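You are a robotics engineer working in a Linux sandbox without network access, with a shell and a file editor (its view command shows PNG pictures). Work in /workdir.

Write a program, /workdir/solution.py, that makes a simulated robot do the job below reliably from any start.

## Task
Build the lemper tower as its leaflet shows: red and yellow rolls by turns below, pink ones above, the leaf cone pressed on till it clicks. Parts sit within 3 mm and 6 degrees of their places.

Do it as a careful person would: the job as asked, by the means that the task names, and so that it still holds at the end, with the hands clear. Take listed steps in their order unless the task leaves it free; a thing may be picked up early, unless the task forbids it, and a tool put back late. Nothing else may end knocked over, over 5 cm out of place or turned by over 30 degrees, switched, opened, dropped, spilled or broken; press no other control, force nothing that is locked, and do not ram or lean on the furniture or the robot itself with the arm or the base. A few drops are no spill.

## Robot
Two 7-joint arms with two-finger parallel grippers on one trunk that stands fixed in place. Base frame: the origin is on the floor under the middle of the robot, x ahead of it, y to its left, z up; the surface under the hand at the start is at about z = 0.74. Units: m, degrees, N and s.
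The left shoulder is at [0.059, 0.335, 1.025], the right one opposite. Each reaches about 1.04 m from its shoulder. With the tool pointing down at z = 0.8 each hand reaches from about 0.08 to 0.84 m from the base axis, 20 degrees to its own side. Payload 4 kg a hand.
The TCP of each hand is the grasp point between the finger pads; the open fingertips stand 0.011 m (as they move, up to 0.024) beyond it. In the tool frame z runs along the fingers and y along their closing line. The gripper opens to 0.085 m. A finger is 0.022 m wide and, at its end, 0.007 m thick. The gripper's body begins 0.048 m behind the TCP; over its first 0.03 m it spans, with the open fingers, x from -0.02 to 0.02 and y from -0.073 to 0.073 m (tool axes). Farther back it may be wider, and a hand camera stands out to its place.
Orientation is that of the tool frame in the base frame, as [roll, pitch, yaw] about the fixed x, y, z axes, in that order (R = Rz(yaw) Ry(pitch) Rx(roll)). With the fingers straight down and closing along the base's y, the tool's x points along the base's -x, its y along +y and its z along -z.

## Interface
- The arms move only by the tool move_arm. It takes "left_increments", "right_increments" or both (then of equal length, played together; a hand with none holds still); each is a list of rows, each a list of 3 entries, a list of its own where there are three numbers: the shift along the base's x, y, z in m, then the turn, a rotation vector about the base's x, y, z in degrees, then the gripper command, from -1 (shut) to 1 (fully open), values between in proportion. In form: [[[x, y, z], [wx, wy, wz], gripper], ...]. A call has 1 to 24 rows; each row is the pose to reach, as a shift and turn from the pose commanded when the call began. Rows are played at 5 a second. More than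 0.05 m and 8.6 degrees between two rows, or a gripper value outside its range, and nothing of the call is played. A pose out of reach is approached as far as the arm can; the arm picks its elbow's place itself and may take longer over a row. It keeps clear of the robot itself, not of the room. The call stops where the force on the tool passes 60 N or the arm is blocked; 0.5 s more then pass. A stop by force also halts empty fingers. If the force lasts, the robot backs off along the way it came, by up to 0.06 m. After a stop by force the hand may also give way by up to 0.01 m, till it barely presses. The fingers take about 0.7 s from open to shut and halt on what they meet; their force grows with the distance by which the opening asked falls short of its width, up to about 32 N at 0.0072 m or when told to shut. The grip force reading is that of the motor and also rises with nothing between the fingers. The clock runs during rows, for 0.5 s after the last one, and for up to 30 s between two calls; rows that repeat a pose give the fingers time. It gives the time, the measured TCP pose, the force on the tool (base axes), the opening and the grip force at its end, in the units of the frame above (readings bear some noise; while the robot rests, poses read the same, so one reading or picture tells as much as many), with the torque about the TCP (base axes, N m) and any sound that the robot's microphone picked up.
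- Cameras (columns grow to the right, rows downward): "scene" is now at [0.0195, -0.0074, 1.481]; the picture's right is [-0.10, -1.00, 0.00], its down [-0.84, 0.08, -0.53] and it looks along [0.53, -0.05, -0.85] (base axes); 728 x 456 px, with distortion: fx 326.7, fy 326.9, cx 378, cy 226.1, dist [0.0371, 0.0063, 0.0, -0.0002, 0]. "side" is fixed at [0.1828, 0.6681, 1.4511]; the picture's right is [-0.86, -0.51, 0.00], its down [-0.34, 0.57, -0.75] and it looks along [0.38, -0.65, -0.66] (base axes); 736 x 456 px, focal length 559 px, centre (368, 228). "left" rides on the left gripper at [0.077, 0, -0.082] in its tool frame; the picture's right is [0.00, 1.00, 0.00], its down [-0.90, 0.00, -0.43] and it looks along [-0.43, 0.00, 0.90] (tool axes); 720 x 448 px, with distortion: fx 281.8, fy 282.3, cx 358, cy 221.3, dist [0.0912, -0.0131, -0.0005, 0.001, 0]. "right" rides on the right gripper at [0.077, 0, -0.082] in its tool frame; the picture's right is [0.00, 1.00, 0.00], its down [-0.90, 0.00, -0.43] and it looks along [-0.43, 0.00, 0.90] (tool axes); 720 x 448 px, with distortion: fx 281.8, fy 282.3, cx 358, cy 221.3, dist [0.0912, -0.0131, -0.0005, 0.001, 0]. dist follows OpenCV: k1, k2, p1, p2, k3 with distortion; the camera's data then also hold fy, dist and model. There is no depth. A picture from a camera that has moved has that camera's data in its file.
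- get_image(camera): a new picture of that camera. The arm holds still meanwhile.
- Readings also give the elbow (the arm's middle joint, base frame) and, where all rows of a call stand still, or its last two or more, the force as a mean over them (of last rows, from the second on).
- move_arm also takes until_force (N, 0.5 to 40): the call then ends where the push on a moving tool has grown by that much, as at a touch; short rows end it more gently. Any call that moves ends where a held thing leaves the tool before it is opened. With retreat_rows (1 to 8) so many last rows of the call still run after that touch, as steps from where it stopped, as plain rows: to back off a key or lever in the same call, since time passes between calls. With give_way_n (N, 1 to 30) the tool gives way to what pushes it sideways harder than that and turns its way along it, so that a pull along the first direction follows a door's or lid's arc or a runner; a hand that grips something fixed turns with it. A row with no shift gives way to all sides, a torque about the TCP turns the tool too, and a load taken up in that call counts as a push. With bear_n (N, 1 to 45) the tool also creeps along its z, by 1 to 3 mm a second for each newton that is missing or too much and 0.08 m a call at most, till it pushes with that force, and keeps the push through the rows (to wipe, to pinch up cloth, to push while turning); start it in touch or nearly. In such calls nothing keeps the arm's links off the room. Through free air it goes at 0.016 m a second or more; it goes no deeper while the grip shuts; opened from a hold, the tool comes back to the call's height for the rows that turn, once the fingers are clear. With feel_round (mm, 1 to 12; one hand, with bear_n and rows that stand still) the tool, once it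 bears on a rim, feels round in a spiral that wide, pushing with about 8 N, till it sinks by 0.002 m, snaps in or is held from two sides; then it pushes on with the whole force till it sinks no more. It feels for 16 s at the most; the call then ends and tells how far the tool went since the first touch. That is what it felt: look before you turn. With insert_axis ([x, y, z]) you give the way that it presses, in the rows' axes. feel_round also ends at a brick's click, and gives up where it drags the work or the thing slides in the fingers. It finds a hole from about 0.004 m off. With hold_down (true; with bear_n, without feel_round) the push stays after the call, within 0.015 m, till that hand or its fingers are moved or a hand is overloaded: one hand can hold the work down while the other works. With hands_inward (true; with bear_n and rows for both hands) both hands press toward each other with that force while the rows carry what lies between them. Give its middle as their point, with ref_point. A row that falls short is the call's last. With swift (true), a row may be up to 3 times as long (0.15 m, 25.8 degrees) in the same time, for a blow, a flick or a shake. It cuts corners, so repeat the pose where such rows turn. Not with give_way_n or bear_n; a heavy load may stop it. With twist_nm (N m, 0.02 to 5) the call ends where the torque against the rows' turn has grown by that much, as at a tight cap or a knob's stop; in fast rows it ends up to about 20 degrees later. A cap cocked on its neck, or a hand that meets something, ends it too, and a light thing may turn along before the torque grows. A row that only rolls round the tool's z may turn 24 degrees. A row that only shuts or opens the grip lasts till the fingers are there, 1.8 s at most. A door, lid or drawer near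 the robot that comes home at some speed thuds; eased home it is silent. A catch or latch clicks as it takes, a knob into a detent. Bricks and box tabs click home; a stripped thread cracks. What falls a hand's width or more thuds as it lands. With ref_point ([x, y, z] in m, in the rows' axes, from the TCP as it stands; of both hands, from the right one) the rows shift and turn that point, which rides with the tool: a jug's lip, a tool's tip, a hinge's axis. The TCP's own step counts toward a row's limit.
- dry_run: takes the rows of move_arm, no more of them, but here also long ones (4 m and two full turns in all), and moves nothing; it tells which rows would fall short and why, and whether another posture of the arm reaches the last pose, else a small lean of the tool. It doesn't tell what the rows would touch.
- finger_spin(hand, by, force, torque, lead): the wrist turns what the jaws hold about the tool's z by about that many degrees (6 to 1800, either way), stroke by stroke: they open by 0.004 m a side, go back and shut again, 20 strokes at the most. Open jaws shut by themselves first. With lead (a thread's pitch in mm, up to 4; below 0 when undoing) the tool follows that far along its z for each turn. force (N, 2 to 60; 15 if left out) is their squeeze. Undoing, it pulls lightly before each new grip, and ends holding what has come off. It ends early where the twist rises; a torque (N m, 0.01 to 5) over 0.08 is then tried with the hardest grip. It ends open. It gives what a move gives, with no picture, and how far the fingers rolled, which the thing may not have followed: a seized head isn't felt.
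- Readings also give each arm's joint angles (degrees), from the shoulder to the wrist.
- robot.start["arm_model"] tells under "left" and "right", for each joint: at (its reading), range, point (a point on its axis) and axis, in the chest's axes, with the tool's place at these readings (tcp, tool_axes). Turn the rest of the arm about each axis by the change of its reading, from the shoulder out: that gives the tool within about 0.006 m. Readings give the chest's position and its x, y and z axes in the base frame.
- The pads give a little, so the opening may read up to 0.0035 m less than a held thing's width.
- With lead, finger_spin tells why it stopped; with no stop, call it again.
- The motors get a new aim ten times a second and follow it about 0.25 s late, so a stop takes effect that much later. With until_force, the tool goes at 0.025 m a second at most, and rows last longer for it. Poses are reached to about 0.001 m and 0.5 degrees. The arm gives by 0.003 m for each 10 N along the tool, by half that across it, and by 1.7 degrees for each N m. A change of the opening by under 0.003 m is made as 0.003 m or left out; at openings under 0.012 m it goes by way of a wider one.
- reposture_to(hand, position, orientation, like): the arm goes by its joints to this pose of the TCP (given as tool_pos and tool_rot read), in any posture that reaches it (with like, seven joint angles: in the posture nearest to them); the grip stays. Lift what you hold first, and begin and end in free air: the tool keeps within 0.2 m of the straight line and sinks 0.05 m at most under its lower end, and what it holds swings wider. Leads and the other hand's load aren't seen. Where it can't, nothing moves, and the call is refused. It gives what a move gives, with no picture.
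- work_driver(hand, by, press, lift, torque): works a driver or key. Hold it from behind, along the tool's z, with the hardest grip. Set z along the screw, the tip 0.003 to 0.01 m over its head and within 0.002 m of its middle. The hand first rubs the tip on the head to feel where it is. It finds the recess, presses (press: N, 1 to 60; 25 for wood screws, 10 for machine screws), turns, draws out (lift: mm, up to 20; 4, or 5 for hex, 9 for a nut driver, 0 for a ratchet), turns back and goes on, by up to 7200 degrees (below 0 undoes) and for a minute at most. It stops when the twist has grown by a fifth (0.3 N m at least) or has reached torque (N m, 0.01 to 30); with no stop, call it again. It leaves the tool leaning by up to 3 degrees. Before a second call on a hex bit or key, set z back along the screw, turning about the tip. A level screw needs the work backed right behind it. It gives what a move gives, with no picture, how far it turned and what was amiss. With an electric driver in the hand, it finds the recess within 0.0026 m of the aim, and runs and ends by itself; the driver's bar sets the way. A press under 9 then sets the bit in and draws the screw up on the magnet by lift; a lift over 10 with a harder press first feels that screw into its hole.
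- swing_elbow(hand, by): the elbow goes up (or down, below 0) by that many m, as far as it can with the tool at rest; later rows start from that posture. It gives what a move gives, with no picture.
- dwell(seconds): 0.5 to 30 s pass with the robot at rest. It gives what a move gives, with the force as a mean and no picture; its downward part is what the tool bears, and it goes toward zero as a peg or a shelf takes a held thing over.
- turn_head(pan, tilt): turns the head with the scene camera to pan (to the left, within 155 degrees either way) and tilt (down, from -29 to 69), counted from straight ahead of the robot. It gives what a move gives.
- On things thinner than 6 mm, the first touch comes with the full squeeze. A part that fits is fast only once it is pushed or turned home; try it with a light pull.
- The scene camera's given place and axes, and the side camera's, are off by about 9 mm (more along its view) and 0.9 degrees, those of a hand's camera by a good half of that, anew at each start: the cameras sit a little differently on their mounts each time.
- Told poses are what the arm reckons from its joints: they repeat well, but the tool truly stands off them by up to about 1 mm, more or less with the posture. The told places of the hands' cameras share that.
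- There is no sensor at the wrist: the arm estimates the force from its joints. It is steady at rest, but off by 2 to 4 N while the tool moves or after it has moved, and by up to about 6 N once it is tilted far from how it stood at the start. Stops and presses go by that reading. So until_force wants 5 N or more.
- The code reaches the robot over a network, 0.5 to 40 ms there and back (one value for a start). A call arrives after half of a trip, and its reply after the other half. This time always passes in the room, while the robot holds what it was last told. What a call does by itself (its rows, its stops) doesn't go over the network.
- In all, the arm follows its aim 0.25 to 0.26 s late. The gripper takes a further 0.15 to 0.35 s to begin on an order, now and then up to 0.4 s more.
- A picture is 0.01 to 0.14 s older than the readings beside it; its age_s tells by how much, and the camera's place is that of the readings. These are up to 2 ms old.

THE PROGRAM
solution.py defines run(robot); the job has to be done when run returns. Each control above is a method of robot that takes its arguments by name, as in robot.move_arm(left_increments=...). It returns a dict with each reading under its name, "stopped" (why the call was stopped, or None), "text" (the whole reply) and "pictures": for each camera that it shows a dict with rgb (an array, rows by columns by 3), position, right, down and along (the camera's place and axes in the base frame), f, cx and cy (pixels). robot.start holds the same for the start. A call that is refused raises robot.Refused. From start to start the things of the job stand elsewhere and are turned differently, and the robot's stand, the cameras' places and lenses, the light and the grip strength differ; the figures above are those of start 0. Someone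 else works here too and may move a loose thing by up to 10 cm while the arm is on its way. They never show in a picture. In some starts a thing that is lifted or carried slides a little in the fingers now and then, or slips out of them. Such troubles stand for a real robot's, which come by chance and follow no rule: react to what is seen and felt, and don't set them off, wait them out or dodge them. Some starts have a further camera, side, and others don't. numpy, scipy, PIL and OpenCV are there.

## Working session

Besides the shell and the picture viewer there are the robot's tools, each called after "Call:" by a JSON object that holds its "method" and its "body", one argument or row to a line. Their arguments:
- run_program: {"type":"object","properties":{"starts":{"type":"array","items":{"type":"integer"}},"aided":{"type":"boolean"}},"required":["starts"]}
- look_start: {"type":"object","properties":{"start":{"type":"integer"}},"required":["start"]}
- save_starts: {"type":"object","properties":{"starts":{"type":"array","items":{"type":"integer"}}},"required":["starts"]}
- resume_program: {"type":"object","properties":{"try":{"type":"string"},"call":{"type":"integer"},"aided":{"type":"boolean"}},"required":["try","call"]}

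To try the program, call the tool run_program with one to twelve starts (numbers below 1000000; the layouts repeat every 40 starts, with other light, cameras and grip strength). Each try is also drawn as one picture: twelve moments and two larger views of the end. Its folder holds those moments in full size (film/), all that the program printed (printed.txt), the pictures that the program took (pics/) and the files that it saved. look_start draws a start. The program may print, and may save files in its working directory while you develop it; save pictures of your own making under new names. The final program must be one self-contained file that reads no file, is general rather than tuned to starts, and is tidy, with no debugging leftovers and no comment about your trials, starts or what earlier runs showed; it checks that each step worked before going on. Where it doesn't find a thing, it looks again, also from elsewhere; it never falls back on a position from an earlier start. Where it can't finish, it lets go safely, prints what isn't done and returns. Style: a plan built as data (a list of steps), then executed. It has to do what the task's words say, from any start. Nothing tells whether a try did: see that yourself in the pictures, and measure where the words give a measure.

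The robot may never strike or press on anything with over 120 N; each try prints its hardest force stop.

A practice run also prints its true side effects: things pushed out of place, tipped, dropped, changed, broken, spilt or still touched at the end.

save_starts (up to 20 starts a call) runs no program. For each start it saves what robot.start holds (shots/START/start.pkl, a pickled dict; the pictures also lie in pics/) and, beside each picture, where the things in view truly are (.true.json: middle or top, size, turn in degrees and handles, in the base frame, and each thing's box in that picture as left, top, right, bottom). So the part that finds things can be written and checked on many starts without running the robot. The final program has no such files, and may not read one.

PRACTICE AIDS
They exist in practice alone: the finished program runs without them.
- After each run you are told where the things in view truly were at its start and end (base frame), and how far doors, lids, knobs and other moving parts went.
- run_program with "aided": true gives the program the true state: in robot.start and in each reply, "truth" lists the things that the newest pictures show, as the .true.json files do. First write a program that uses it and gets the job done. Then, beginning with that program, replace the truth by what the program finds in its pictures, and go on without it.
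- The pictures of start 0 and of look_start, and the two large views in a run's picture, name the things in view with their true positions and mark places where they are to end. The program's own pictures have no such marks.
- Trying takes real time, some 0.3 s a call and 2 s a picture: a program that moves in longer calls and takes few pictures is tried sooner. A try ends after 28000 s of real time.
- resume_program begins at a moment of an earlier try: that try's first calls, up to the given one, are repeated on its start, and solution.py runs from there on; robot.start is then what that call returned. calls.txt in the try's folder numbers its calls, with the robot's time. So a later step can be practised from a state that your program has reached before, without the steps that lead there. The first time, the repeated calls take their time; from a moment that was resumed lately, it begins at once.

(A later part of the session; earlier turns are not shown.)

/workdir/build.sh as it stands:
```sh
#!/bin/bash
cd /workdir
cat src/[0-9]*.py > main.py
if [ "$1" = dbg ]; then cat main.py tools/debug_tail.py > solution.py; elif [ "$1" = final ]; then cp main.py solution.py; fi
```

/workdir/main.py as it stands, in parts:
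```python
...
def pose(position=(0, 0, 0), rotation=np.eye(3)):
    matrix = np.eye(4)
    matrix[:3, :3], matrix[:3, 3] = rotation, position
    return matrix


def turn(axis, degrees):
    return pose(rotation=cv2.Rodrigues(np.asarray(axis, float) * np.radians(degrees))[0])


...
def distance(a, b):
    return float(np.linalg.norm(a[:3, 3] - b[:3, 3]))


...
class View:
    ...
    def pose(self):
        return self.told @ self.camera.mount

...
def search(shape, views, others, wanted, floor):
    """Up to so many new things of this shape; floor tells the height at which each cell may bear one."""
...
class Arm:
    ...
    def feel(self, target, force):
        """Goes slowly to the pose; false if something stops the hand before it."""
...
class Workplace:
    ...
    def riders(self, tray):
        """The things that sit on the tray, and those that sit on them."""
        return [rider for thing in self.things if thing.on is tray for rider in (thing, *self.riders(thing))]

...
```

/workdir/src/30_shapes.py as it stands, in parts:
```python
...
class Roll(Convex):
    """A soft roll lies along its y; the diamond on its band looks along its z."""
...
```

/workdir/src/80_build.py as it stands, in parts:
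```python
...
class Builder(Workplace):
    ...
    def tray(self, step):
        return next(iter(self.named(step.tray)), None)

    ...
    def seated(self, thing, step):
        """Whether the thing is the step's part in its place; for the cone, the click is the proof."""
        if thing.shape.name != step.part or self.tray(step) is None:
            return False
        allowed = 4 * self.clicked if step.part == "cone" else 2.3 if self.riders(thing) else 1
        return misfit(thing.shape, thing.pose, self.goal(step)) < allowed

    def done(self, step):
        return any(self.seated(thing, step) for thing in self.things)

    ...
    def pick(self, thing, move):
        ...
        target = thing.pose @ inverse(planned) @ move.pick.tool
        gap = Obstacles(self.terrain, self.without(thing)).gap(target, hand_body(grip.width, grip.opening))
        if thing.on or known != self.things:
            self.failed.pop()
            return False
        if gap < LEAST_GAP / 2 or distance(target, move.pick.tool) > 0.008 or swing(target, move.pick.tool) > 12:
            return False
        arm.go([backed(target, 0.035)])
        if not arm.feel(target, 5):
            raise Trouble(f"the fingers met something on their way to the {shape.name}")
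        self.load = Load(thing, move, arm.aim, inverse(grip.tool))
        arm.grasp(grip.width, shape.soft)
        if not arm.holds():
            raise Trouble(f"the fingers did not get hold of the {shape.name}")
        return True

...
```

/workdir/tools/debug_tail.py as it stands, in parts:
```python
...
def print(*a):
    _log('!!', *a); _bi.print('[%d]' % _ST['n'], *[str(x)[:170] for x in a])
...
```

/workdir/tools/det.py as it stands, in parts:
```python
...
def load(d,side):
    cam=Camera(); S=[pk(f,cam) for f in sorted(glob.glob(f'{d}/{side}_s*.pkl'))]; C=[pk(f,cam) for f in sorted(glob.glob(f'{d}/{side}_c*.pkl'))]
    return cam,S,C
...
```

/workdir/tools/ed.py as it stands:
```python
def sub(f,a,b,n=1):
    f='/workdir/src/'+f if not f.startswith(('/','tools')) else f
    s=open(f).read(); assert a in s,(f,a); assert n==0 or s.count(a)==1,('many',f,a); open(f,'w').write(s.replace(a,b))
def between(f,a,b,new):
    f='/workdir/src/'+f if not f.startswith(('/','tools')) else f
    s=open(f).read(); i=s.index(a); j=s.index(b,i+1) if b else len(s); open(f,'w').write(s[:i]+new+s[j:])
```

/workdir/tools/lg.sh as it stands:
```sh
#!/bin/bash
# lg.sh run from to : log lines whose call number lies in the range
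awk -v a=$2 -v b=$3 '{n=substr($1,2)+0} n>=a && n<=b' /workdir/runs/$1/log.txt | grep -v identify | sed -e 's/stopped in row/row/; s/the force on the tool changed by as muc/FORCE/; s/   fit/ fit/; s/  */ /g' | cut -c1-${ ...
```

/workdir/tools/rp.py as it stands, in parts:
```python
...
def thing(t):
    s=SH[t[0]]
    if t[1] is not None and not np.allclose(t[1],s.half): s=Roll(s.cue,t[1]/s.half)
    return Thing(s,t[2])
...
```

Call:
{"method": "run_program", "body": {
  "starts": [21,23,24,26,27,29,30,32],
  "aided": true
}}

```text
start 21: the program ran to its end; ended at 687 s after 370 calls; force stops 0; side effects: none; picture: runs/042_start21/film.png
truly, at the start (base frame, m): tower base middle [0.467, 0.114, 0.816], turned 91.0 degrees; bamboo spacer middle [0.339, -0.076, 0.778], turned 90.0 degrees; upper tier middle [0.501, -0.123, 0.773], turned 174.0 degrees; red party roll middle [0.366, 0.282, 0.766], turned -85.0 degrees; yellow party roll middle [0.351, 0.354, 0.766], turned -72.0 degrees; red party roll middle [0.444, 0.521, 0.766], turned 72.0 degrees; yellow party roll middle [0.538, 0.492, 0.766], turned -111.0 degrees; red party roll middle [0.552, 0.403, 0.766], turned 114.0 degrees; yellow party roll middle [0.449, 0.284, 0.766], turned -86.0 degrees; pink party roll middle [0.335, 0.459, 0.766], turned 164.0 degrees; pink party roll middle [0.447, 0.369, 0.766], turned -92.0 degrees; pink party roll middle [0.558, 0.304, 0.766], turned -43.0 degrees; leaf cone middle [0.545, -0.299, 0.762], turned -129.0 degrees; tower parts board middle [0.454, 0.099, 0.744], turned -88.0 degrees; tower leaflet middle [0.787, 0.263, 0.873], turned -94.0 degrees
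truly, at the end (base frame, m): tower base middle [0.467, 0.114, 0.816], turned 91.0 degrees; bamboo spacer middle [0.467, 0.115, 0.79], turned 117.0 degrees; upper tier middle [0.467, 0.114, 0.843], turned 151.0 degrees; red party roll middle [0.503, 0.18, 0.778], turned -29.0 degrees; yellow party roll middle [0.431, 0.049, 0.778], turned 151.0 degrees; red party roll middle [0.391, 0.113, 0.778], turned -89.0 degrees; yellow party roll middle [0.543, 0.116, 0.778], turned -90.0 degrees; red party roll middle [0.505, 0.05, 0.778], turned 31.0 degrees; yellow party roll middle [0.428, 0.18, 0.778], turned 31.0 degrees; pink party roll middle [0.441, 0.07, 0.843], turned -30.0 degrees; pink party roll middle [0.517, 0.114, 0.843], turned -89.0 degrees; pink party roll middle [0.442, 0.157, 0.843], turned -149.0 degrees; leaf cone middle [0.467, 0.114, 0.905], turned -45.0 degrees
[369] The tower is built.
pics 92 real 761s

start 23: the program ran to its end; ended at 762 s after 395 calls; force stops 0; side effects: none; picture: runs/042_start23/film.png
truly, at the start (base frame, m): tower base middle [0.432, 0.073, 0.816], turned -91.0 degrees; bamboo spacer middle [0.372, -0.342, 0.778], turned -114.0 degrees; upper tier middle [0.535, -0.177, 0.773], turned 169.0 degrees; red party roll middle [0.338, 0.258, 0.766], turned -84.0 degrees; yellow party roll middle [0.352, 0.344, 0.766], turned -95.0 degrees; red party roll middle [0.423, 0.482, 0.766], turned 135.0 degrees; yellow party roll middle [0.516, 0.444, 0.766], turned -85.0 degrees; red party roll middle [0.526, 0.363, 0.766], turned 102.0 degrees; yellow party roll middle [0.434, 0.258, 0.766], turned -89.0 degrees; pink party roll middle [0.347, 0.408, 0.766], turned 94.0 degrees; pink party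 roll middle [0.447, 0.383, 0.766], turned -90.0 degrees; pink party roll middle [0.517, 0.257, 0.766], turned -89.0 degrees; leaf cone middle [0.434, -0.336, 0.762], turned 167.0 degrees; tower leaflet middle [0.723, 0.268, 0.873], turned -89.0 degrees; tower parts board middle [0.432, 0.073, 0.744], turned -91.0 degrees
truly, at the end (base frame, m): tower base middle [0.432, 0.073, 0.816], turned -91.0 degrees; bamboo spacer middle [0.431, 0.073, 0.79], turned 180.0 degrees; upper tier middle [0.431, 0.073, 0.843], turned 149.0 degrees; red party roll middle [0.47, 0.137, 0.778], turned -30.0 degrees; yellow party roll middle [0.394, 0.009, 0.778], turned 149.0 degrees; red party roll middle [0.469, 0.007, 0.778], turned 29.0 degrees; yellow party roll middle [0.507, 0.071, 0.778], turned -91.0 degrees; red party roll middle [0.356, 0.074, 0.778], turned -91.0 degrees; yellow party roll middle [0.395, 0.139, 0.778], turned 30.0 degrees; pink party roll middle [0.405, 0.031, 0.843], turned 149.0 degrees; pink party roll middle [0.408, 0.116, 0.843], turned -151.0 degrees; pink party roll middle [0.482, 0.072, 0.843], turned -91.0 degrees; leaf cone middle [0.432, 0.073, 0.905], turned 47.0 degrees; drip pan middle [0.619, -0.635, 0.75], turned -90.0 degrees
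[394] The tower is built.
pics 102 real 801s

start 24: the program ran to its end; ended at 668 s after 360 calls; force stops 0; side effects: none; picture: runs/042_start24/film.png
truly, at the start (base frame, m): tower base middle [0.523, -0.001, 0.816], turned -91.0 degrees; bamboo spacer middle [0.38, -0.33, 0.769], turned -27.0 degrees; upper tier middle [0.521, -0.241, 0.773], turned -91.0 degrees; red party roll middle [0.435, 0.192, 0.766], turned -83.0 degrees; yellow party roll middle [0.442, 0.269, 0.766], turned -95.0 degrees; red party roll middle [0.526, 0.354, 0.766], turned -89.0 degrees; yellow party roll middle [0.609, 0.353, 0.766], turned -88.0 degrees; red party roll middle [0.608, 0.268, 0.766], turned -95.0 degrees; yellow party roll middle [0.525, 0.184, 0.766], turned -89.0 degrees; pink party roll middle [0.39, 0.354, 0.763], turned -52.0 degrees; pink party roll middle [0.525, 0.269, 0.766], turned -95.0 degrees; pink party roll middle [0.608, 0.183, 0.766], turned -89.0 degrees; leaf cone middle [0.582, -0.404, 0.762], turned 148.0 degrees; tower parts board middle [0.523, -0.001, 0.744], turned -91.0 degrees
truly, at the end (base frame, m): tower base middle [0.523, -0.001, 0.816], turned -90.0 degrees; bamboo spacer middle [0.523, -0.002, 0.79], turned 4.0 degrees; upper tier middle [0.523, -0.002, 0.843], turned -90.0 degrees; red party roll middle [0.561, 0.064, 0.778], turned -31.0 degrees; yellow party roll middle [0.486, 0.064, 0.778], turned 29.0 degrees; red party roll middle [0.448, -0.001, 0.778], turned 89.0 degrees; yellow party roll middle [0.598, -0.002, 0.778], turned -91.0 degrees; red party roll middle [0.56, -0.066, 0.778], turned -151.0 degrees; yellow party roll middle [0.486, -0.066, 0.778], turned 149.0 degrees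; pink party roll middle [0.574, -0.002, 0.843], turned 90.0 degrees; pink party roll middle [0.499, 0.041, 0.843], turned -151.0 degrees; pink party roll middle [0.499, -0.044, 0.843], turned 149.0 degrees; leaf cone middle [0.523, -0.001, 0.905], turned -75.0 degrees
[359] The tower is built.
pics 95 real 725s

start 26: the program ran to its end; ended at 860 s after 462 calls; force stops 0; side effects: none; picture: runs/042_start26/film.png
truly, at the start (base frame, m): tower base middle [0.491, 0.118, 0.816], turned 94.0 degrees; bamboo spacer middle [0.425, -0.377, 0.752], turned 179.0 degrees; upper tier middle [0.375, -0.179, 0.773], turned 176.0 degrees; red party roll middle [0.382, 0.29, 0.766], turned -87.0 degrees; yellow party roll middle [0.343, 0.374, 0.766], turned 80.0 degrees; red party roll middle [0.428, 0.474, 0.766], turned -101.0 degrees; yellow party roll middle [0.559, 0.436, 0.766], turned 108.0 degrees; red party roll middle [0.548, 0.375, 0.766], turned -94.0 degrees; yellow party roll middle [0.465, 0.29, 0.766], turned -88.0 degrees; pink party roll middle [0.302, 0.469, 0.759], turned -168.0 degrees; pink party roll middle [0.443, 0.352, 0.766], turned 108.0 degrees; pink party roll middle [0.548, 0.29, 0.766], turned -88.0 degrees; leaf cone middle [0.561, -0.297, 0.762], turned -4.0 degrees; tower parts board middle [0.465, 0.105, 0.744], turned -90.0 degrees; tower leaflet middle [0.764, 0.191, 0.873], turned -91.0 degrees
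truly, at the end (base frame, m): tower base middle [0.491, 0.118, 0.816], turned 94.0 degrees; bamboo spacer middle [0.491, 0.118, 0.79], turned 38.0 degrees; upper tier middle [0.491, 0.119, 0.843], turned -87.0 degrees; red party roll middle [0.524, 0.185, 0.778], turned -27.0 degrees; yellow party roll middle [0.458, 0.052, 0.778], turned -27.0 degrees; red party roll middle [0.416, 0.114, 0.778], turned 94.0 degrees; yellow party roll middle [0.566, 0.123, 0.778], turned 94.0 degrees; red party roll middle [0.533, 0.056, 0.778], turned -147.0 degrees; yellow party roll middle [0.45, 0.182, 0.778], turned 34.0 degrees; pink party roll middle [0.541, 0.122, 0.843], turned 93.0 degrees; pink party roll middle [0.464, 0.16, 0.843], turned 33.0 degrees; pink party roll middle [0.469, 0.074, 0.843], turned 153.0 degrees; leaf cone middle [0.491, 0.118, 0.905], turned -40.0 degrees
[100] Trouble: the fingers met something on their way to the red roll.
[461] The tower is built.
pics 114 real 902s

start 27: the program ran to its end; ended at 895 s after 504 calls; force stops 0; side effects: none; picture: runs/042_start27/film.png
truly, at the start (base frame, m): tower base middle [0.575, 0.063, 0.816], turned -92.0 degrees; bamboo spacer middle [0.586, -0.387, 0.769], turned 15.0 degrees; upper tier middle [0.439, -0.191, 0.772], turned 120.0 degrees; red party roll middle [0.478, 0.233, 0.766], turned -93.0 degrees; yellow party roll middle [0.459, 0.324, 0.766], turned 162.0 degrees; red party roll middle [0.584, 0.418, 0.766], turned -90.0 degrees; yellow party roll middle [0.677, 0.463, 0.766], turned -18.0 degrees; red party roll middle [0.665, 0.331, 0.766], turned -96.0 degrees; yellow party roll middle [0.579, 0.248, 0.766], turned -90.0 degrees; pink party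 roll middle [0.471, 0.435, 0.766], turned 160.0 degrees; pink party roll middle [0.587, 0.32, 0.766], turned 161.0 degrees; pink party roll middle [0.676, 0.234, 0.766], turned -138.0 degrees; leaf cone middle [0.676, -0.364, 0.762], turned -60.0 degrees; tower parts board middle [0.575, 0.063, 0.744], turned -92.0 degrees
truly, at the end (base frame, m): tower base middle [0.574, 0.063, 0.816], turned -92.0 degrees; bamboo spacer middle [0.574, 0.063, 0.79], turned 133.0 degrees; upper tier middle [0.574, 0.063, 0.843], turned 148.0 degrees; red party roll middle [0.613, 0.127, 0.778], turned -32.0 degrees; yellow party roll middle [0.539, 0.131, 0.778], turned -151.0 degrees; red party roll middle [0.61, -0.002, 0.778], turned -152.0 degrees; yellow party roll middle [0.649, 0.061, 0.778], turned -91.0 degrees; red party roll middle [0.499, 0.065, 0.778], turned 88.0 degrees; yellow party roll middle [0.535, -0.001, 0.778], turned 148.0 degrees; pink party roll middle [0.547, 0.021, 0.843], turned -32.0 degrees; pink party roll middle [0.624, 0.061, 0.843], turned 88.0 degrees; pink party roll middle [0.55, 0.107, 0.843], turned -152.0 degrees; leaf cone middle [0.574, 0.063, 0.905], turned -74.0 degrees
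[87] Trouble: the left arm was stopped: stopped in row 9 (left hand): the held thing left the tool; the commanded pose is now the measured one.
[179] Trouble: the left arm was stopped: stopped in row 7 (left hand): the held thing left the tool; the commanded pose is now the measured one.
[219] Trouble: the left arm was stopped: stopped in row 9 (left hand): the held thing left the tool; the commanded pose is now the measured one.
[503] The tower is built.
pics 111 real 900s

start 29: the program ran to its end; ended at 678 s after 368 calls; force stops 0; side effects: none; picture: runs/042_start29/film.png
truly, at the start (base frame, m): tower base middle [0.582, -0.034, 0.816], turned -89.0 degrees; bamboo spacer middle [0.561, -0.447, 0.778], turned 88.0 degrees; upper tier middle [0.585, -0.274, 0.773], turned -89.0 degrees; red party roll middle [0.481, 0.158, 0.766], turned 173.0 degrees; yellow party roll middle [0.497, 0.235, 0.766], turned -93.0 degrees; red party roll middle [0.542, 0.391, 0.766], turned 0.0 degrees; yellow party roll middle [0.66, 0.343, 0.766], turned -27.0 degrees; red party roll middle [0.664, 0.213, 0.766], turned 89.0 degrees; yellow party roll middle [0.581, 0.151, 0.766], turned -87.0 degrees; pink party roll middle [0.475, 0.317, 0.766], turned -9.0 degrees; pink party roll middle [0.58, 0.236, 0.766], turned -93.0 degrees; pink party roll middle [0.664, 0.152, 0.766], turned -87.0 degrees; leaf cone middle [0.71, -0.465, 0.762], turned -5.0 degrees; tower parts board middle [0.582, -0.034, 0.744], turned -89.0 degrees; tower leaflet middle [0.868, 0.096, 0.873], turned -78.0 degrees
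truly, at the end (base frame, m): tower base middle [0.583, -0.034, 0.816], turned -89.0 degrees; bamboo spacer middle [0.583, -0.033, 0.79], turned 175.0 degrees; upper tier middle [0.583, -0.034, 0.843], turned -89.0 degrees; red party roll middle [0.62, 0.031, 0.778], turned 150.0 degrees; yellow party roll middle [0.546, -0.1, 0.778], turned 150.0 degrees; red party roll middle [0.507, -0.035, 0.778], turned -90.0 degrees; yellow party roll middle [0.544, 0.032, 0.778], turned 30.0 degrees; red party roll middle [0.621, -0.098, 0.778], turned 30.0 degrees; yellow party roll middle [0.657, -0.034, 0.778], turned -90.0 degrees; pink party roll middle [0.633, -0.035, 0.843], turned -89.0 degrees; pink party roll middle [0.559, -0.079, 0.843], turned 150.0 degrees; pink party roll middle [0.559, 0.008, 0.843], turned -149.0 degrees; leaf cone middle [0.583, -0.034, 0.905], turned -91.0 degrees
[367] The tower is built.
pics 94 real 739s

start 30: the program ran to its end; ended at 722 s after 396 calls; force stops 0; side effects: none; picture: runs/042_start30/film.png
truly, at the start (base frame, m): tower base middle [0.472, -0.106, 0.816], turned -94.0 degrees; bamboo spacer middle [0.44, -0.492, 0.778], turned -19.0 degrees; upper tier middle [0.399, -0.345, 0.773], turned -171.0 degrees; red party roll middle [0.392, 0.088, 0.766], turned -9.0 degrees; yellow party roll middle [0.39, 0.18, 0.766], turned -134.0 degrees; red party roll middle [0.497, 0.248, 0.766], turned -92.0 degrees; yellow party roll middle [0.614, 0.309, 0.766], turned -17.0 degrees; red party roll middle [0.602, 0.162, 0.766], turned -77.0 degrees; yellow party roll middle [0.477, 0.093, 0.766], turned 15.0 degrees; pink party roll middle [0.39, 0.262, 0.766], turned 67.0 degrees; pink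 party roll middle [0.491, 0.163, 0.766], turned -98.0 degrees; pink party roll middle [0.62, 0.095, 0.764], turned 99.0 degrees; leaf cone middle [0.543, -0.507, 0.762], turned -138.0 degrees; tower parts board middle [0.472, -0.106, 0.744], turned -94.0 degrees
truly, at the end (base frame, m): tower base middle [0.461, -0.135, 0.816], turned -94.0 degrees; bamboo spacer middle [0.461, -0.135, 0.79], turned -88.0 degrees; upper tier middle [0.461, -0.134, 0.843], turned -94.0 degrees; red party roll middle [0.503, -0.072, 0.778], turned -34.0 degrees; yellow party roll middle [0.42, -0.197, 0.778], turned 146.0 degrees; red party roll middle [0.495, -0.201, 0.778], turned -154.0 degrees; yellow party roll middle [0.536, -0.139, 0.778], turned -94.0 degrees; red party roll middle [0.387, -0.129, 0.778], turned 86.0 degrees; yellow party roll middle [0.428, -0.066, 0.778], turned -154.0 degrees; pink party roll middle [0.434, -0.176, 0.843], turned -34.0 degrees; pink party roll middle [0.44, -0.089, 0.843], turned -154.0 degrees; pink party roll middle [0.512, -0.137, 0.843], turned -94.0 degrees; leaf cone middle [0.461, -0.135, 0.905], turned 44.0 degrees
[395] Not done: pink roll on the upper tier.
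pics 103 real 818s

start 32: the program ran to its end; ended at 622 s after 350 calls; force stops 0; side effects: none; picture: runs/042_start32/film.png
truly, at the start (base frame, m): tower base middle [0.448, 0.101, 0.816], turned -91.0 degrees; bamboo spacer middle [0.389, -0.297, 0.778], turned 56.0 degrees; upper tier middle [0.551, -0.135, 0.773], turned 85.0 degrees; red party roll middle [0.379, 0.271, 0.766], turned -13.0 degrees; yellow party roll middle [0.366, 0.346, 0.766], turned -90.0 degrees; red party roll middle [0.486, 0.437, 0.766], turned -11.0 degrees; yellow party roll middle [0.544, 0.523, 0.766], turned 89.0 degrees; red party roll middle [0.57, 0.384, 0.766], turned -41.0 degrees; yellow party roll middle [0.452, 0.286, 0.766], turned -89.0 degrees; pink party roll middle [0.404, 0.435, 0.766], turned -100.0 degrees; pink party roll middle [0.455, 0.355, 0.766], turned -76.0 degrees; pink party roll middle [0.535, 0.284, 0.766], turned -89.0 degrees; leaf cone middle [0.461, -0.355, 0.756], turned -128.0 degrees; tower parts board middle [0.448, 0.101, 0.744], turned -91.0 degrees
truly, at the end (base frame, m): tower base middle [0.448, 0.101, 0.816], turned -91.0 degrees; bamboo spacer middle [0.447, 0.101, 0.79], turned 24.0 degrees; upper tier middle [0.448, 0.101, 0.843], turned 148.0 degrees; red party roll middle [0.487, 0.165, 0.778], turned -31.0 degrees; yellow party roll middle [0.409, 0.037, 0.778], turned 148.0 degrees; red party roll middle [0.373, 0.103, 0.778], turned 88.0 degrees; yellow party roll middle [0.412, 0.168, 0.778], turned -151.0 degrees; red party roll middle [0.483, 0.036, 0.778], turned -151.0 degrees; yellow party roll middle [0.522, 0.099, 0.778], turned -92.0 degrees; pink party roll middle [0.425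, 0.145, 0.843], turned -152.0 degrees; pink party roll middle [0.499, 0.099, 0.843], turned -93.0 degrees; pink party roll middle [0.421, 0.059, 0.843], turned 148.0 degrees; leaf cone middle [0.448, 0.101, 0.905], turned -78.0 degrees
[349] The tower is built.
pics 91 real 692s
```

```bash
cd /workdir; cp -r src src_bak8; grep -h SCORE runs/042_*/log.txt | cut -c1-420; tools/lg.sh 042_start30 380 400 200 | tail -22;  tools/lg.sh 042_start26 94 101 200 | tail
```

```text
[370 p92] SCORE acer(1 z790 y+26 t0) tier(0 z843 y+0 t0) r5(+1 +1 z778 y+0 t0) y2(-0 +0 z778 y-0 t0) r1(+2 -0 z778 y+0 t0) y4(+2 +1 z778 y-1 t0) r3(+0 -0 z778 y+0 t0) y0(+2 -1 z778 y+0 t0) p2(+1 -1 z843 y-1 t0) p4(+0 -1 z843 y+0 t0) p0(+0 -1 z843 y+0 t0) cone(0 z905 y-16 t0)
[395 p102] SCORE acer(1 z790 y-29 t0) tier(1 z843 y+0 t0) r2(+0 +0 z778 y+1 t0) y5(+0 +0 z778 y+0 t0) r0(+1 +0 z778 y+0 t0) y1(+1 -1 z778 y+0 t0) r4(+2 +0 z778 y+0 t0) y3(+1 +0 z778 y+1 t0) p5(+0 -2 z843 y+0 t0) p3(-0 +0 z843 y+0 t0) p1(+0 -0 z843 y+0 t0) cone(0 z905 y+18 t0)
[360 p95] SCORE acer(1 z790 y-26 t0) tier(1 z843 y+0 t0) r2(+1 -0 z778 y-1 t0) y3(+0 -0 z778 y-1 t0) r4(+1 -0 z778 y-1 t0) y1(+1 -1 z778 y-1 t0) r0(+0 -0 z778 y-1 t0) y5(+0 +0 z778 y-1 t0) p1(+1 -1 z843 y+0 t0) p3(-1 -0 z843 y-1 t0) p5(-0 +1 z843 y-1 t0) cone(0 z905 y+15 t0)
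[462 p114] SCORE acer(0 z790 y+4 t180) tier(1 z843 y-1 t0) r5(+0 -0 z778 y-1 t0) y2(-1 -1 z778 y-1 t0) r1(+1 -1 z778 y+0 t0) y4(+1 -0 z778 y+0 t0) r3(+0 +0 z778 y-1 t0) y0(+2 -2 z778 y+0 t0) p4(+1 +1 z843 y-1 t0) p0(+0 -1 z843 y-1 t0) p2(-0 -0 z843 y-1 t0) cone(0 z905 y-14 t0)
[504 p111] SCORE acer(0 z790 y-15 t0) tier(0 z843 y+0 t0) r2(+1 +1 z778 y+0 t0) y3(+2 -1 z778 y+1 t0) r0(-0 +1 z778 y+0 t0) y1(+1 +1 z778 y+1 t0) r4(+1 +1 z778 y+0 t0) y5(+1 +1 z778 y+0 t0) p5(+0 -1 z843 y+0 t0) p1(+0 -0 z843 y+0 t0) p3(+1 +1 z843 y+0 t0) cone(0 z905 y+18 t0)
[368 p94] SCORE acer(1 z790 y+24 t0) tier(0 z843 y+0 t0) r2(+0 -1 z778 y-1 t0) y5(+1 -0 z778 y-1 t0) r4(+2 -0 z778 y-1 t0) y3(+2 -1 z778 y-1 t0) r0(+0 -0 z778 y-1 t0) y1(-0 -1 z778 y-1 t0) p1(+0 -2 z843 y+0 t0) p5(+1 +1 z843 y-1 t0) p3(-1 -1 z843 y+0 t0) cone(0 z905 y-2 t0)
[396 p103] SCORE acer(0 z790 y+6 t0) tier(1 z843 y+0 t0) r2(+1 +0 z778 y+0 t0) y5(-0 +1 z778 y+0 t0) r0(-0 +2 z778 y+0 t0) y1(+1 +1 z778 y+0 t0) r4(-0 -1 z778 y+0 t0) y3(+2 -1 z778 y+0 t0) p5(-1 +1 z843 y+0 t0) p3(+1 -1 z843 y+0 t0) p1(+1 +2 z843 y+0 t0) cone(0 z905 y+18 t0)
[350 p91] SCORE acer(1 z790 y-5 t0) tier(0 z843 y-1 t0) r2(+1 -0 z778 y+0 t0) y5(+1 -0 z778 y-1 t0) r4(+1 -1 z778 y-1 t0) y3(+2 -1 z778 y+0 t0) r0(-1 -1 z778 y+0 t0) y1(-0 -1 z778 y-1 t0) p3(+0 -1 z843 y-1 t0) p1(+1 -1 z843 y-2 t0) p5(+0 -2 z843 y-1 t0) cone(0 z905 y+13 t0)
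[380 p99] TRUE leaf cone [0.462, -0.135, 0.906] yaw 44.0 tilt 1
[380 p99] move {'until_force': 8} [0.4658, -0.1286, 0.8815] F [0.7, -0.8, 5.2] op 0.0397 30.4 
[381 p99] move {'bear_n': 10, 'insert_axis': [0, 0, -1]} [0.4656, -0.1285, 0.8806] F [-1.1, 1.1, 9.8] op 0.0397 30.5 heard: snap
[383 p99] set_grip op 0.0542 squeeze 0.0
[385 p99] check OK cone d[-0.2 -0.6 -1.3] misfit 0.46
[393 p102] fit#162 upper tier 4 v3 d[ 1.8 1. -0.9] r[ 0. 0.1 -0.8] share 0.76 
[393 p102] fit#163 pink roll 1 v3 d[0.1 0. 0.3] r[ 0.7 -0.2 -0.1] share 0.77 
[393 p102] fit#164 pink roll 1 v3 d[ 1. 0.1 -1.9] r[ 1. -3.5 0.4] share 0.81 
[393 p102] fit#165 pink roll 1 v3 d[ 0.1 0. -0.2] r[ 0. -0.1 0.1] share 0.77 
[393 p102] inspect done
[395 p102] !! Not done: pink roll on the upper tier.
[396 p103] SCORE acer(0 z790 y+6 t0) tier(1 z843 y+0 t0) r2(+1 +0 z778 y+0 t0) y5(-0 +1 z778 y+0 t0) r0(-0 +2 z778 y+0 t0) y1(+1 +1 z778 y+0 t0) r4(-0 -1 z778 y+0 t0) y3(+2 -1 z778 y+0 t0) p5(-1 +1 z8
[95 p30] check OK red roll d[-0.8 0.1 0. ] misfit 0.33
[95 p30] choose == red roll left cost 3.4 w38 (0.546 0.374 0.786 lean 0 cam -3)->(0.530 0.058 0.798 lean 0 cam -56) 
[98 p31] fit#33 red roll 1 v1 d[ 0.1 1.5 -0.8] r[ 0.5 0.1 -0.6] share 0.76 
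[98 p31] fit#34 red roll 1 v1 d[0.6 1.8 0.1] r[ 0.7 -0.1 -0.6] share 0.69 
[98 p31] recognise red roll (0.5466 0.3759 0.7653 t0.7 h86.4) merit 0.68 band 1.00
[98 p31] fit#35 yellow roll 1 v1 d[-0.9 -2.5 -0.3] r[ 0.5 0.3 -0.2] share 0.74 
[98 p31] fit#36 yellow roll 1 v1 d[-1.1 -2.2 -0. ] r[ 0.4 0.4 -0.5] share 0.59 
[100 p31] move {'until_force': 5} [0.5475, 0.3749, 0.7885] F [-0.9, 0.1, 0.8] op 0.0483 0.1 row 7 (left hand): FORCEh 
[100 p31] !! Trouble: the fingers met something on their way to the red roll.
[101 p31] choose == red roll left cost 11.8 w60 (0.546 0.376 0.778 lean 1 cam -94)->(0.535 -0.085 0.778 lean 0 cam 180) STAGE tilt 0
```

```bash
cd /workdir && ls shots/0 shots/0/pics | head -20; python3 -c "
import json;d=json.load(open('shots/0/pics/000_scene.true.json'));d=d['things'] if isinstance(d,dict) else d
for t in d[:5]: print(t)"; sed -n '/^class Tray/,$p' src/30_shapes.py
```

```text
shots/0:
pics
start.pkl

shots/0/pics:
000_left.json
000_left.png
000_left.true.json
000_right.json
000_right.png
000_right.true.json
000_scene.json
000_scene.png
000_scene.true.json
000_side.json
000_side.png
000_side.true.json
{'name': 'tower base', 'centre': [0.472, -0.09, 0.816], 'size': [0.235, 0.235, 0.134], 'yaw': -92.0, 'tilt': 0, 'foot_top_z': [0.749, 0.883], 'box': [346, 180, 437, 259]}
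{'name': 'bamboo spacer', 'centre': [0.39, -0.504, 0.778], 'size': [0.026, 0.025, 0.058], 'yaw': 103.0, 'tilt': 0, 'foot_top_z': [0.749, 0.807], 'box': [552, 216, 575, 238]}
{'name': 'upper tier', 'centre': [0.517, -0.326, 0.773], 'size': [0.182, 0.179, 0.048], 'yaw': 83.0, 'tilt': 0, 'foot_top_z': [0.749, 0.797], 'box': [442, 170, 512, 227]}
{'name': 'red party roll', 'centre': [0.395, 0.097, 0.766], 'size': [0.038, 0.06, 0.034], 'yaw': -89.0, 'tilt': 0, 'foot_top_z': [0.749, 0.783], 'box': [310, 234, 328, 263]}
{'name': 'yellow party roll', 'centre': [0.316, 0.194, 0.759], 'size': [0.038, 0.06, 0.034], 'yaw': -25.0, 'tilt': 90, 'foot_top_z': [0.74, 0.778], 'box': [260, 272, 293, 296]}
class Tray:
    """A round tray with fenced pockets about a post. Its first pocket lies along its x."""
    count, cue, levels, step, blob, scan = 1, BAMBOO, (0.013,), 0.004, 0.045, (0.036, 0.003, 3)
    soft, round, steady, sure, leeway, sway = False, False, 1, 0.5, 2.5, 8.0
    wall, half_width, half_length = 0.0032, 0.02265, 0.03355

    def __init__(self):
        x0, x1, y = self.reach - self.half_length, self.reach + self.half_length, self.half_width
        long, short = np.arange(x0 + 0.005, x1 - 0.005, self.step), np.arange(-0.016, 0.0161, self.step)
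        walls = [(np.outer(long, X) + side * y * Y, Y) for side in (1, -1)]
        walls += [(np.outer(short, Y) + x * X, X) for x in (x0, x1)]
        r, top = self.post
        self.period, self.size = 360 / self.pockets, max(self.radius, top)
        self.twins = [turn(Z, k * self.period) for k in range(self.pockets)]
        self.lines = np.concatenate([apply(t, line) for t in self.twins for line, _ in walls])
        self.across = np.concatenate([np.tile(apply(t, a), (len(line), 1)) for t in self.twins for line, a in walls])
        disc = [np.array([a, b, 0]) * self.radius for a, b in ((0.92, 0.38), (0.7, 0.7), (0.38, 0.92))]
        self.screens = np.array([((-r, -r, 0), (r, r, top))] + [(-c, c + (self.floor - 0.002) * Z) for c in disc])
        self.corners = np.concatenate([spokes(48) * self.radius + z * Z for z in (0, self.rim)])
        self.rests = [np.eye(4)]
        beside = np.concatenate([self.lines + side * 0.009 * self.across for side in (1, -1)])
        beside = beside[np.abs(np.linalg.norm(beside, axis=1) - self.radius / 2 - 0.005) < self.radius / 2 - 0.015]
        points = np.r_[self.lines + (self.floor + self.fence) / 2 * Z, beside[::2] + self.floor * Z]
        colours = np.where(np.arange(len(points)) < len(self.lines), GREEN, BAMBOO)
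        self.skin = Skin(points, np.tile(Z, (len(points), 1)), colours)
        profile = [(self.radius, 0), (self.radius, self.rim), (self.radius - 0.006, self.rim),
                   (self.radius - 0.006, self.floor), (r, self.floor), (r, top), (0, top)]
        self.solid = np.r_[lathe(profile, 0.005)[0], self.lines + self.fence * Z]

    def pressed(self, axis, opening):
        return self

    def square(self, place):
        return place

    def visible(self, eye):
        return ~behind_boxes(eye, self.skin.points, self.screens[:1]) * 1.0

    def edges(self, eye):
        parts = []
        for side in (1, -1):
            outward = side * self.across
            points = self.lines + outward * self.wall / 2
            points[:, 2] = np.where(facing(eye, points, outward) > 0, self.floor, self.fence)
            rays = eye - points
            at_rim = points + rays * ((self.rim - points[:, 2]) / rays[:, 2])[:, None]
            clear = np.hypot(*(at_rim + 0.002 * outward)[:, :2].T) < self.radius - 0.006
            parts.append(edges(points, np.cross(Z, outward), outward, GREEN,
                               keep=clear & ~behind_boxes(eye, points, self.screens[:1])))
        return joined(parts)

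    def seat(self, k):
        """The pose of a roll in pocket k."""
        return turn(Z, k * self.period) @ pose((self.reach, 0, self.floor + Roll.core[2] / 2)) @ turn(Z, 90)


class Base(Tray):
    name, pockets, radius, rim, floor, fence = "base", 6, 0.1175, 0.021, 0.0128, 0.018
    reach, post = 0.0734, (0.006, 0.134)


class Tier(Tray):
    name, pockets, radius, rim, floor, fence = "upper tier", 3, 0.090, 0.016, 0.008, 0.0138
    reach, post = 0.0488, (0.0125, 0.048)

    def __init__(self):
        super().__init__()
        self.grips = [grip_on(0.034 * Z, turn(Z, yaw), lean, bite, 2 * self.post[0], cost)
                      for yaw in range(0, 120, 20) for lean, bite, cost in
                      ((0, 0.014, 0), (20, 0.012, 0.5), (-20, 0.012, 0.5), (35, 0.009, 1), (-35, 0.009, 1))]
```

```bash
cd /workdir && cat > tools/score.py <<'EOF'
import sys,re,glob,numpy as np
L=[];P=[]
for pre in sys.argv[1:]:
  for f in sorted(glob.glob(f'/workdir/runs/{pre}_*/log.txt')):
    t=open(f).read(); m=re.search(r'SCORE(.*)',t)
    if not m: continue
    by=float(re.findall(r'TRUE tower base \[.*?\] yaw (\S+)',t)[-1])
    for c,k,a,b in re.findall(r' ([ryp])(\d)\(([+-]\d+) ([+-]\d+) z',m[1]):
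        (P if c=='p' else L).append((round((by+30+60*int(k))/60)%6,float(a),float(b)))
for n,A in (('lower',L),('pink',P)):
    A=np.array(A); print(n,len(A),'mean',A[:,1:].mean(0).round(2),'sd',A[:,1:].std(0).round(2),'max',np.hypot(A[:,1],A[:,2]).max().round(1), 'n>2.5',(np.hypot(A[:,1],A[:,2])>2.5).sum())
    for k in range(6):
        B=A[A[:,0]==k]
        if len(B): print('  dir',60*k,len(B),B[:,1:].mean(0).round(2),B[:,1:].std(0).round(2))
EOF
python3 tools/score.py 031 032 033 034 042; grep -h "check OK [ry]" runs/042_start2[1349]/log.txt | cut -c1-70 | head -12; grep -h "fit#.* base . v[13]" runs/042_start21/log.txt | cut -c1-90 | head -24
```

```text
lower 228 mean [-0.34 -0.71] sd [ 3.24 12.  ] max 39.1 n>2.5 29
  dir 0 35 [ 0.77 -1.2 ] [1.96 6.18]
  dir 60 40 [-1.2  -1.92] [ 3.59 14.28]
  dir 120 38 [ 0.34 -0.32] [ 3.37 12.02]
  dir 180 37 [ 0.05 -1.05] [ 2.77 10.6 ]
  dir 240 39 [-0.95 -0.95] [ 3.43 13.09]
  dir 300 39 [-0.9   1.13] [ 3.38 13.22]
pink 114 mean [-0.44 -0.62] sd [2.26 7.87] max 26.5 n>2.5 15
  dir 0 35 [0.09 0.29] [1.42 4.17]
  dir 60 3 [ -6.   -24.67] [0.82 0.94]
  dir 120 36 [-0.67  1.42] [1.81 5.44]
  dir 180 2 [ -7. -24.] [0. 0.]
  dir 240 36 [0.42 1.08] [1.79 5.61]
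  dir 300 2 [ -6.  -24.5] [0.  0.5]
[72 p25] check OK red roll d[-0.4 -0.4  0. ] misfit 0.24
[97 p30] check OK red roll d[-0.8  0.3  0. ] misfit 0.33
[122 p35] check OK red roll d[-0.6  0.9  0. ] misfit 0.42
[147 p40] check OK yellow roll d[0.3 0.3 0. ] misfit 0.18
[171 p45] check OK yellow roll d[0.2 0.  0. ] misfit 0.25
[196 p50] check OK yellow roll d[-0.1  0.1  0. ] misfit 0.10
[68 p25] check OK red roll d[-0.5  0.1  0. ] misfit 0.30
[93 p30] check OK red roll d[-0.6  0.   0. ] misfit 0.22
[117 p35] check OK red roll d[0.5 0.  0. ] misfit 0.19
[139 p40] check OK yellow roll d[ 0.3 -0.5  0. ] misfit 0.23
[162 p45] check OK yellow roll d[0.3 0.6 0. ] misfit 0.28
[186 p50] check OK yellow roll d[0.3 0.3 0. ] misfit 0.16
[22 p10]   fit#1 base 1 v1 d[-0.1  0.1 -0.1] r[-0. -0.  0.] share 0.90 
[22 p10]   fit#2 base 1 v1 d[ 0.1 -0.  -0.1] r[0. 0. 0.] share 0.85 
[22 p10]   fit#3 base 1 v1 d[ 0.   0.1 -0. ] r[-0.   0.1 -0. ] share 0.82 
[22 p10]   fit#4 base 1 v1 d[0.  0.1 0.2] r[ 0. -0. -0.] share 0.79 
[22 p10]   fit#5 base 1 v1 d[ 0.1 -0.1 -0.1] r[-0. -0. -0.] share 0.85 
[49 p20]   fit#7 base 1 v1 d[-0.2  0.1  0.2] r[-0. -0.  0.] share 0.91 
[49 p20]   fit#8 base 1 v1 d[ 0.   0.  -0.2] r[-0.  0. -0.] share 0.85 
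[49 p20]   fit#9 base 1 v1 d[ 0.1  0.  -0.1] r[-0.  0. -0.] share 0.89 
[49 p20]   fit#10 base 1 v1 d[ 0.  -0.   0.1] r[0. 0. 0.] share 0.91 
[49 p20]   fit#11 base 1 v1 d[-0.1 -0.2 -0.1] r[-0.  0. -0.] share 0.93 
[64 p23]   fit#22 base 1 v1 d[ 0.7  0.3 -1.6] r[-0.   0.1  0. ] share 0.89 
[66 p24]   fit#24 base 1 v1 d[-0.2  0.2 -2. ] r[-0.1  0.1 -0. ] share 0.87 
[72 p25]   fit#25 base 1 v1 d[ 0.1 -0.1 -1.6] r[-0.   0.1 -0. ] share 0.93 
[89 p28]   fit#32 base 2 v1 d[-0.5 -0.1 -0.8] r[0.  0.  0.4] share 0.87 
[91 p29]   fit#34 base 2 v1 d[-0.1  0.1 -1.1] r[ 0.  -0.1  0. ] share 0.84 
[97 p30]   fit#35 base 2 v1 d[-0.1  0.  -1.1] r[0. 0. 0.] share 0.87 
[114 p33]   fit#41 base 3 v1 d[ 0.7 -0.6 -0.8] r[-0.  -0.  -0.1] share 0.87 
[116 p34]   fit#43 base 3 v1 d[ 0.2  0.  -1.1] r[ 0.  0. -0.] share 0.85 
[122 p35]   fit#44 base 3 v1 d[-0.   0.  -0.7] r[ 0. -0. -0.] share 0.82 
[139 p38]   fit#52 base 4 v1 d[1.3 0.1 1. ] r[-0.  -0.   0.3] share 0.68 
[141 p39]   fit#54 base 4 v1 d[-0.   0.4 -0.1] r[ 0.  -0.1 -0.3] share 0.73 
[147 p40]   fit#55 base 4 v1 d[0.3 0.  0.5] r[ 0.  -0.2  0. ] share 0.70 
[163 p43]   fit#65 base 5 v1 d[-1.6  1.3  0.3] r[-0.   0.   0.2] share 0.67 
[165 p44]   fit#67 base 5 v1 d[-0.4 -0.4 -0.6] r[ 0.1  0.1 -0.1] share 0.71 
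```

```bash
cd /workdir && sed -i 's/A=np.array(A); print/A=np.array(A); A=A[np.abs(A[:,2])<6]; print/' tools/score.py && python3 tools/score.py 031 032 033 034 042; grep -h SCORE runs/03[1234]_*/log.txt | grep -E '\([+-][0-9]+ [+-][0-9][0-9]' | cut -c1-150 | head -3; cat src/40_fit.py | sed -n 45,104p
```

```text
lower 204 mean [ 0.73 -0.06] sd [0.87 0.7 ] max 3.0 n>2.5 5
  dir 0 34 [ 1.09 -0.15] [0.66 0.69]
  dir 60 34 [ 0.29 -0.06] [0.52 0.59]
  dir 120 34 [ 1.47 -0.35] [0.74 0.68]
  dir 180 34 [ 0.85 -0.03] [0.69 0.71]
  dir 240 34 [0.32 0.  ] [0.87 0.69]
  dir 300 34 [0.35 0.21] [0.94 0.72]
pink 102 mean [ 0.25 -0.19] sd [1.05 0.93] max 3.2 n>2.5 3
  dir 0 34 [ 0.29 -0.41] [0.75 0.94]
  dir 120 34 [-0.32  0.12] [1.16 0.96]
  dir 240 34 [ 0.79 -0.26] [0.9  0.78]
[480 p112] SCORE acer(1 z790 y+10 t0) tier(1 z843 y+0 t0) r3(-10 -37 z778 y-29 t0) y2(-10 -37 z778 y-30 t0) r5(-9 -36 z778 y-29 t0) y0(-9 -37 z778 y-3
[461 p113] SCORE acer(0 z790 y-16 t0) tier(0 z843 y-1 t0) r0(-10 -37 z778 y-30 t0) y1(-9 -37 z778 y-30 t0) r3(-10 +37 z778 y+29 t0) y4(-9 +37 z778 y+3
[573 p142] SCORE acer(1 z790 y-7 t180) tier(1 z843 y+0 t0) r4(-9 +37 z778 y+29 t0) y5(-9 +36 z778 y+29 t0) r2(-10 +37 z778 y+29 t0) y3(-8 +37 z778 y+3
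    strength = likely * ramp(here, 2, 14) * ((here >= before) & (here > after))
    best = np.arange(len(pixels)), np.argmax(strength * here ** 0.3 * np.exp(-(offsets / reach) ** 2), 1)
    bend = np.minimum(before - 2 * here + after, -1e-6)[best]
    offset = offsets[best[1]] + np.clip(0.25 * (before - after)[best] / bend, -0.5, 0.5)
    return found.points, normals, pixels + offset[:, None] * normals, strength[best]


def edge_slopes(view, place, points, normals):
    """How the edges move in the picture as the thing, and as the camera, shifts and turns."""
    to_camera = inverse(view.pose)
    world = apply(place, points)
    local = apply(to_camera, world)
    pixels = view.pixels(local)
    slope = np.stack([((view.pixels(local + 1e-5 * a) - pixels) * normals).sum(1) for a in (X, Y, Z)], 1) / 1e-5
    outer = slope @ to_camera[:3, :3]
    return pixels, np.c_[outer, np.cross(world - place[:3, 3], outer)], -np.c_[slope, np.cross(local, slope)]


def fit(things, views, give, frame=np.eye(4), others=(), reaches=(6, 4, 3, 2, 1.5, 1.5), camera=None):
    """Moves the things, as one body, till their edges lie on those in the views.

    give tells how far the first thing's pose may be off: three shifts and three turns along the
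    frame's axes. With a camera, its mount is fitted too. Returns the first thing's new pose and
    the share of the edges that were found.
    """
    axes = np.kron(np.eye(2), frame[:3, :3])
    give = np.r_[give[:3], np.radians(give[3:]), 0.006, 0.006, 0.015, [0.012] * 3]
    free = slice(12 if camera else 6)
    guess = place = things[0].pose
    share = 0.0
    for reach in reaches:
        matches = []
        for view, thing in product(views, things):
            offset = inverse(guess) @ thing.pose
            points, *rest = find_edges(view, thing.shape, place @ offset, reach, [o for o in others if o is not thing])
            matches.append((view, apply(offset, points), *rest))
        for _ in range(2):
            rows, gaps, weights = [], [], []
            for view, points, normals, targets, strength in matches:
                pixels, own, mount = edge_slopes(view, place, points, normals)
                rows.append(np.c_[own @ axes, mount][:, free])
                gaps.append(((targets - pixels) * normals).sum(1))
                weights.append(strength)
            rows, gaps, weights = (np.concatenate(v) for v in (rows, gaps, weights))
            if len(gaps) < 12:
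                return guess, 0.0
            share = float(np.mean((weights > 0.15) * np.exp(-(gaps / 1.2) ** 2)))
            weights = weights / (1 + (gaps / (0.35 * reach)) ** 2) ** 2 / 2
            off = np.r_[place[:3, 3] - guess[:3, 3], np.radians(rotvec(guess, place))] @ axes
            if camera:
                off = np.r_[off, camera.mount[:3, 3], np.radians(rotvec(np.eye(4), camera.mount))]
            step = np.linalg.solve(rows.T @ (rows * weights[:, None]) + np.diag(give[free] ** -2.0),
                                   rows.T @ (weights * gaps) - off / give[free] ** 2)
            move = twist(axes @ step[:6])
            place = pose(place[:3, 3] + move[:3, 3], move[:3, :3] @ place[:3, :3])
            if camera:
                camera.mount = camera.mount @ twist(step[6:])
    return place, share
```

```bash
cd /workdir && python3 - <<'EOF'
import sys; sys.path.insert(0,'tools')
from ed import *
sub('30_shapes.py','''        return turn(Z, k * self.period) @ pose((self.reach, 0, self.floor + Roll.core[2] / 2)) @ turn(Z, 90)''',
'''        return turn(Z, k * self.period) @ pose((self.seat_reach, 0, self.floor + Roll.core[2] / 2)) @ turn(Z, 90)''')
sub('30_shapes.py','''    reach, post = 0.0734, (0.006, 0.134)''','''    reach, seat_reach, post = 0.0734, 0.0728, (0.006, 0.134)''')
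sub('30_shapes.py','''    reach, post = 0.0488, (0.0125, 0.048)''','''    reach, seat_reach, post = 0.0488, 0.0486, (0.0125, 0.048)''')
sub('80_build.py','''        """Whether the thing is the step's part in its place; for the cone, the click is the proof."""
        if thing.shape.name != step.part or self.tray(step) is None:
            return False
        allowed = 4 * self.clicked if step.part == "cone" else 2.3 if self.riders(thing) else 1
''','''        """Whether the thing is the step's part in its place; for the cone, the click is the proof.

        A part that can still be set right has to keep a margin; one that is built in need not.
        """
        if thing.shape.name != step.part or self.tray(step) is None:
            return False
        allowed = 4 * self.clicked if step.part == "cone" else 2.3 if self.riders(thing) else 1.5 if self.clicked else 1
''')
sub('80_build.py','''        if not arm.feel(target, 5):
''','''        if not arm.feel(target, 5) and distance(arm.tool, target) > 0.004:
''')
EOF
./build.sh dbg; sed -n 135,232p src/30_shapes.py
```

```text
    def dented(self):
        return [Roll(self.cue, np.array([share, 1, 1])) for share in (0.96, 0.92, 0.88)]

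    def pressed(self, axis, opening):
        closing = np.abs(axis) > 0.8
        return Roll(self.cue, np.where(closing, np.minimum(opening / self.core, 1), 1))

    def section(self, count):
        """Evenly spaced points round the band, with their normals."""
        out = spokes(360)[:, [0, 2, 1]]
        out /= ((np.abs(out) ** 3).sum(1) ** (1 / 3))[:, None]
        run = np.cumsum(np.linalg.norm((np.roll(out, -1, 0) - out) * self.half, axis=1))
        out = out[np.searchsorted(run, (np.arange(count) + 0.5) / count * run[-1])]
        return out * self.half, unit(out * np.abs(out) / self.half)

    def paint(self, points):
        x, y, z = points.T
        diamond = (np.abs(x) / self.diamond[0] + np.abs(y) / self.diamond[1] < 1) & (z > 0)
        leaf = (np.abs(y) > self.band) | ((np.abs(x) < 0.005) & (z < 0))
        return np.where(leaf, GREEN, np.where(diamond, WHITE, self.cue))

    def marks(self, eye):
        ring, normals = self.section(48)
        for side in (1, -1):
            points = ring + side * self.band * Y
            yield edges(points, np.cross(Y, normals), side * Y, self.cue, GREEN, facing(eye, points, normals) > 0.3)
        t = np.linspace(0.2, 0.8, 4)[:, None]
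        for sx, sy in product((1, -1), repeat=2):
            a, b = sx * self.diamond[0] * X, sy * self.diamond[1] * Y
            points = a + t * (b - a)
            points[:, 2] = self.half[2] * (1 - np.abs(points[:, 0] / self.half[0]) ** 3) ** (1 / 3)
            yield edges(points, unit(b - a), unit(a + b), WHITE, self.cue, facing(eye, points, Z) > 0.35)


class Spacer(Convex):
    """A tube along its z, about its middle."""
    name, count, cue, levels, step = "spacer", 1, BAMBOO, (0.018, 0.057), 0.003
    radius, length, bore = 0.0126, 0.058, 0.00645

    def __init__(self):
        r, h = self.radius, self.length / 2
        self.corners = np.concatenate([spokes(36) * r + z * Z for z in (-h, h)])
        points, normals = lathe([(0, -h), (r, -h), (r, h), (0, h)], self.step)
        self.skin = Skin(points, normals, self.paint(points))
        self.screens = np.array([((-0.011, -0.011, -h), (0.011, 0.011, h))])
        self.rests = [np.eye(4), turn(Y, 90)]
        self.twins = [turn(Z, a) @ turn(Y, b) for a in range(0, 360, 30) for b in (0, 180)]
        self.grips = [grip_on(z * Z, np.eye(4), side * lean, bite, 2 * r, cost)
                      for side in (1, -1) for lean in (0, 30, 40, 50, 60, 75, 90)
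                      for z, bite, cost in ((0.014, 0.010, 0), (0.012, 0.003, 0.7), (0.0, 0.007, 0.3))]

    def paint(self, points):
        return np.where(np.hypot(points[:, 0], points[:, 1]) < self.bore, DARK, BAMBOO)

    def marks(self, eye):
        out = spokes(32)
        for side in (1, -1):
            z = side * self.length / 2
            points = out * self.radius + z * Z
            yield bore_edges(eye, self.bore, z, side)
            yield edges(points, np.cross(Z, out), out, BAMBOO,
                        keep=(facing(eye, points, side * Z) > 0.3) & (facing(eye, points, out) > 0.1))


class Cone(Convex):
    """The leaf cone stands on its gold collar, its tip along its z."""
    name, count, cue, levels, size, period = "cone", 1, GREEN, (0.024,), 0.08, 360
    radius, collar, leaf, length, bore = 0.0194, 0.0183, 0.0202, 0.075, 0.0063

    def __init__(self):
        profile = [(self.radius, 0), (self.leaf, self.collar), (0.0005, self.length)]
        self.corners = np.concatenate([spokes(48) * r + z * Z for r, z in profile])
        points, normals = lathe([(0, 0), *profile], self.step)
        self.skin = Skin(points, normals, self.paint(points))
        self.screens = np.array([((-r, -r, 0), (r, r, z)) for r, z in ((0.017, 0.027), (0.009, 0.05), (0.003, 0.07))])
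        self.rests = [np.eye(4), turn(Y, 108), turn(Y, 90)]
        self.twins = [turn(Z, a) for a in range(0, 360, 30)]
        self.grips = [grip_on(z * Z, np.eye(4), side * lean, bite, 2 * self.leaf, cost)
                      for side in (1, -1) for lean in (35, 45, 55, 65, 75, 90, 105, 120)
                      for z, bite, cost in ((0.013, 0.010, 0), (0.014, 0.004, 0.7))]

    def paint(self, points):
        gold = np.where(np.hypot(points[:, 0], points[:, 1]) < self.bore, DARK, YELLOW)
        return np.where(points[:, 2] < self.collar - 1e-5, gold, GREEN)

    def marks(self, eye):
        out = spokes(48)
        points = out * self.leaf + self.collar * Z
        yield edges(points, np.cross(Z, out), -Z, GREEN, YELLOW, facing(eye, points, out) > 0.3)
        yield bore_edges(eye, self.bore, 0, -1)


class Tray:
    """A round tray with fenced pockets about a post. Its first pocket lies along its x."""
    count, cue, levels, step, blob, scan = 1, BAMBOO, (0.013,), 0.004, 0.045, (0.036, 0.003, 3)
    soft, round, steady, sure, leeway, sway = False, False, 1, 0.5, 2.5, 8.0
    wall, half_width, half_length = 0.0032, 0.02265, 0.03355
```

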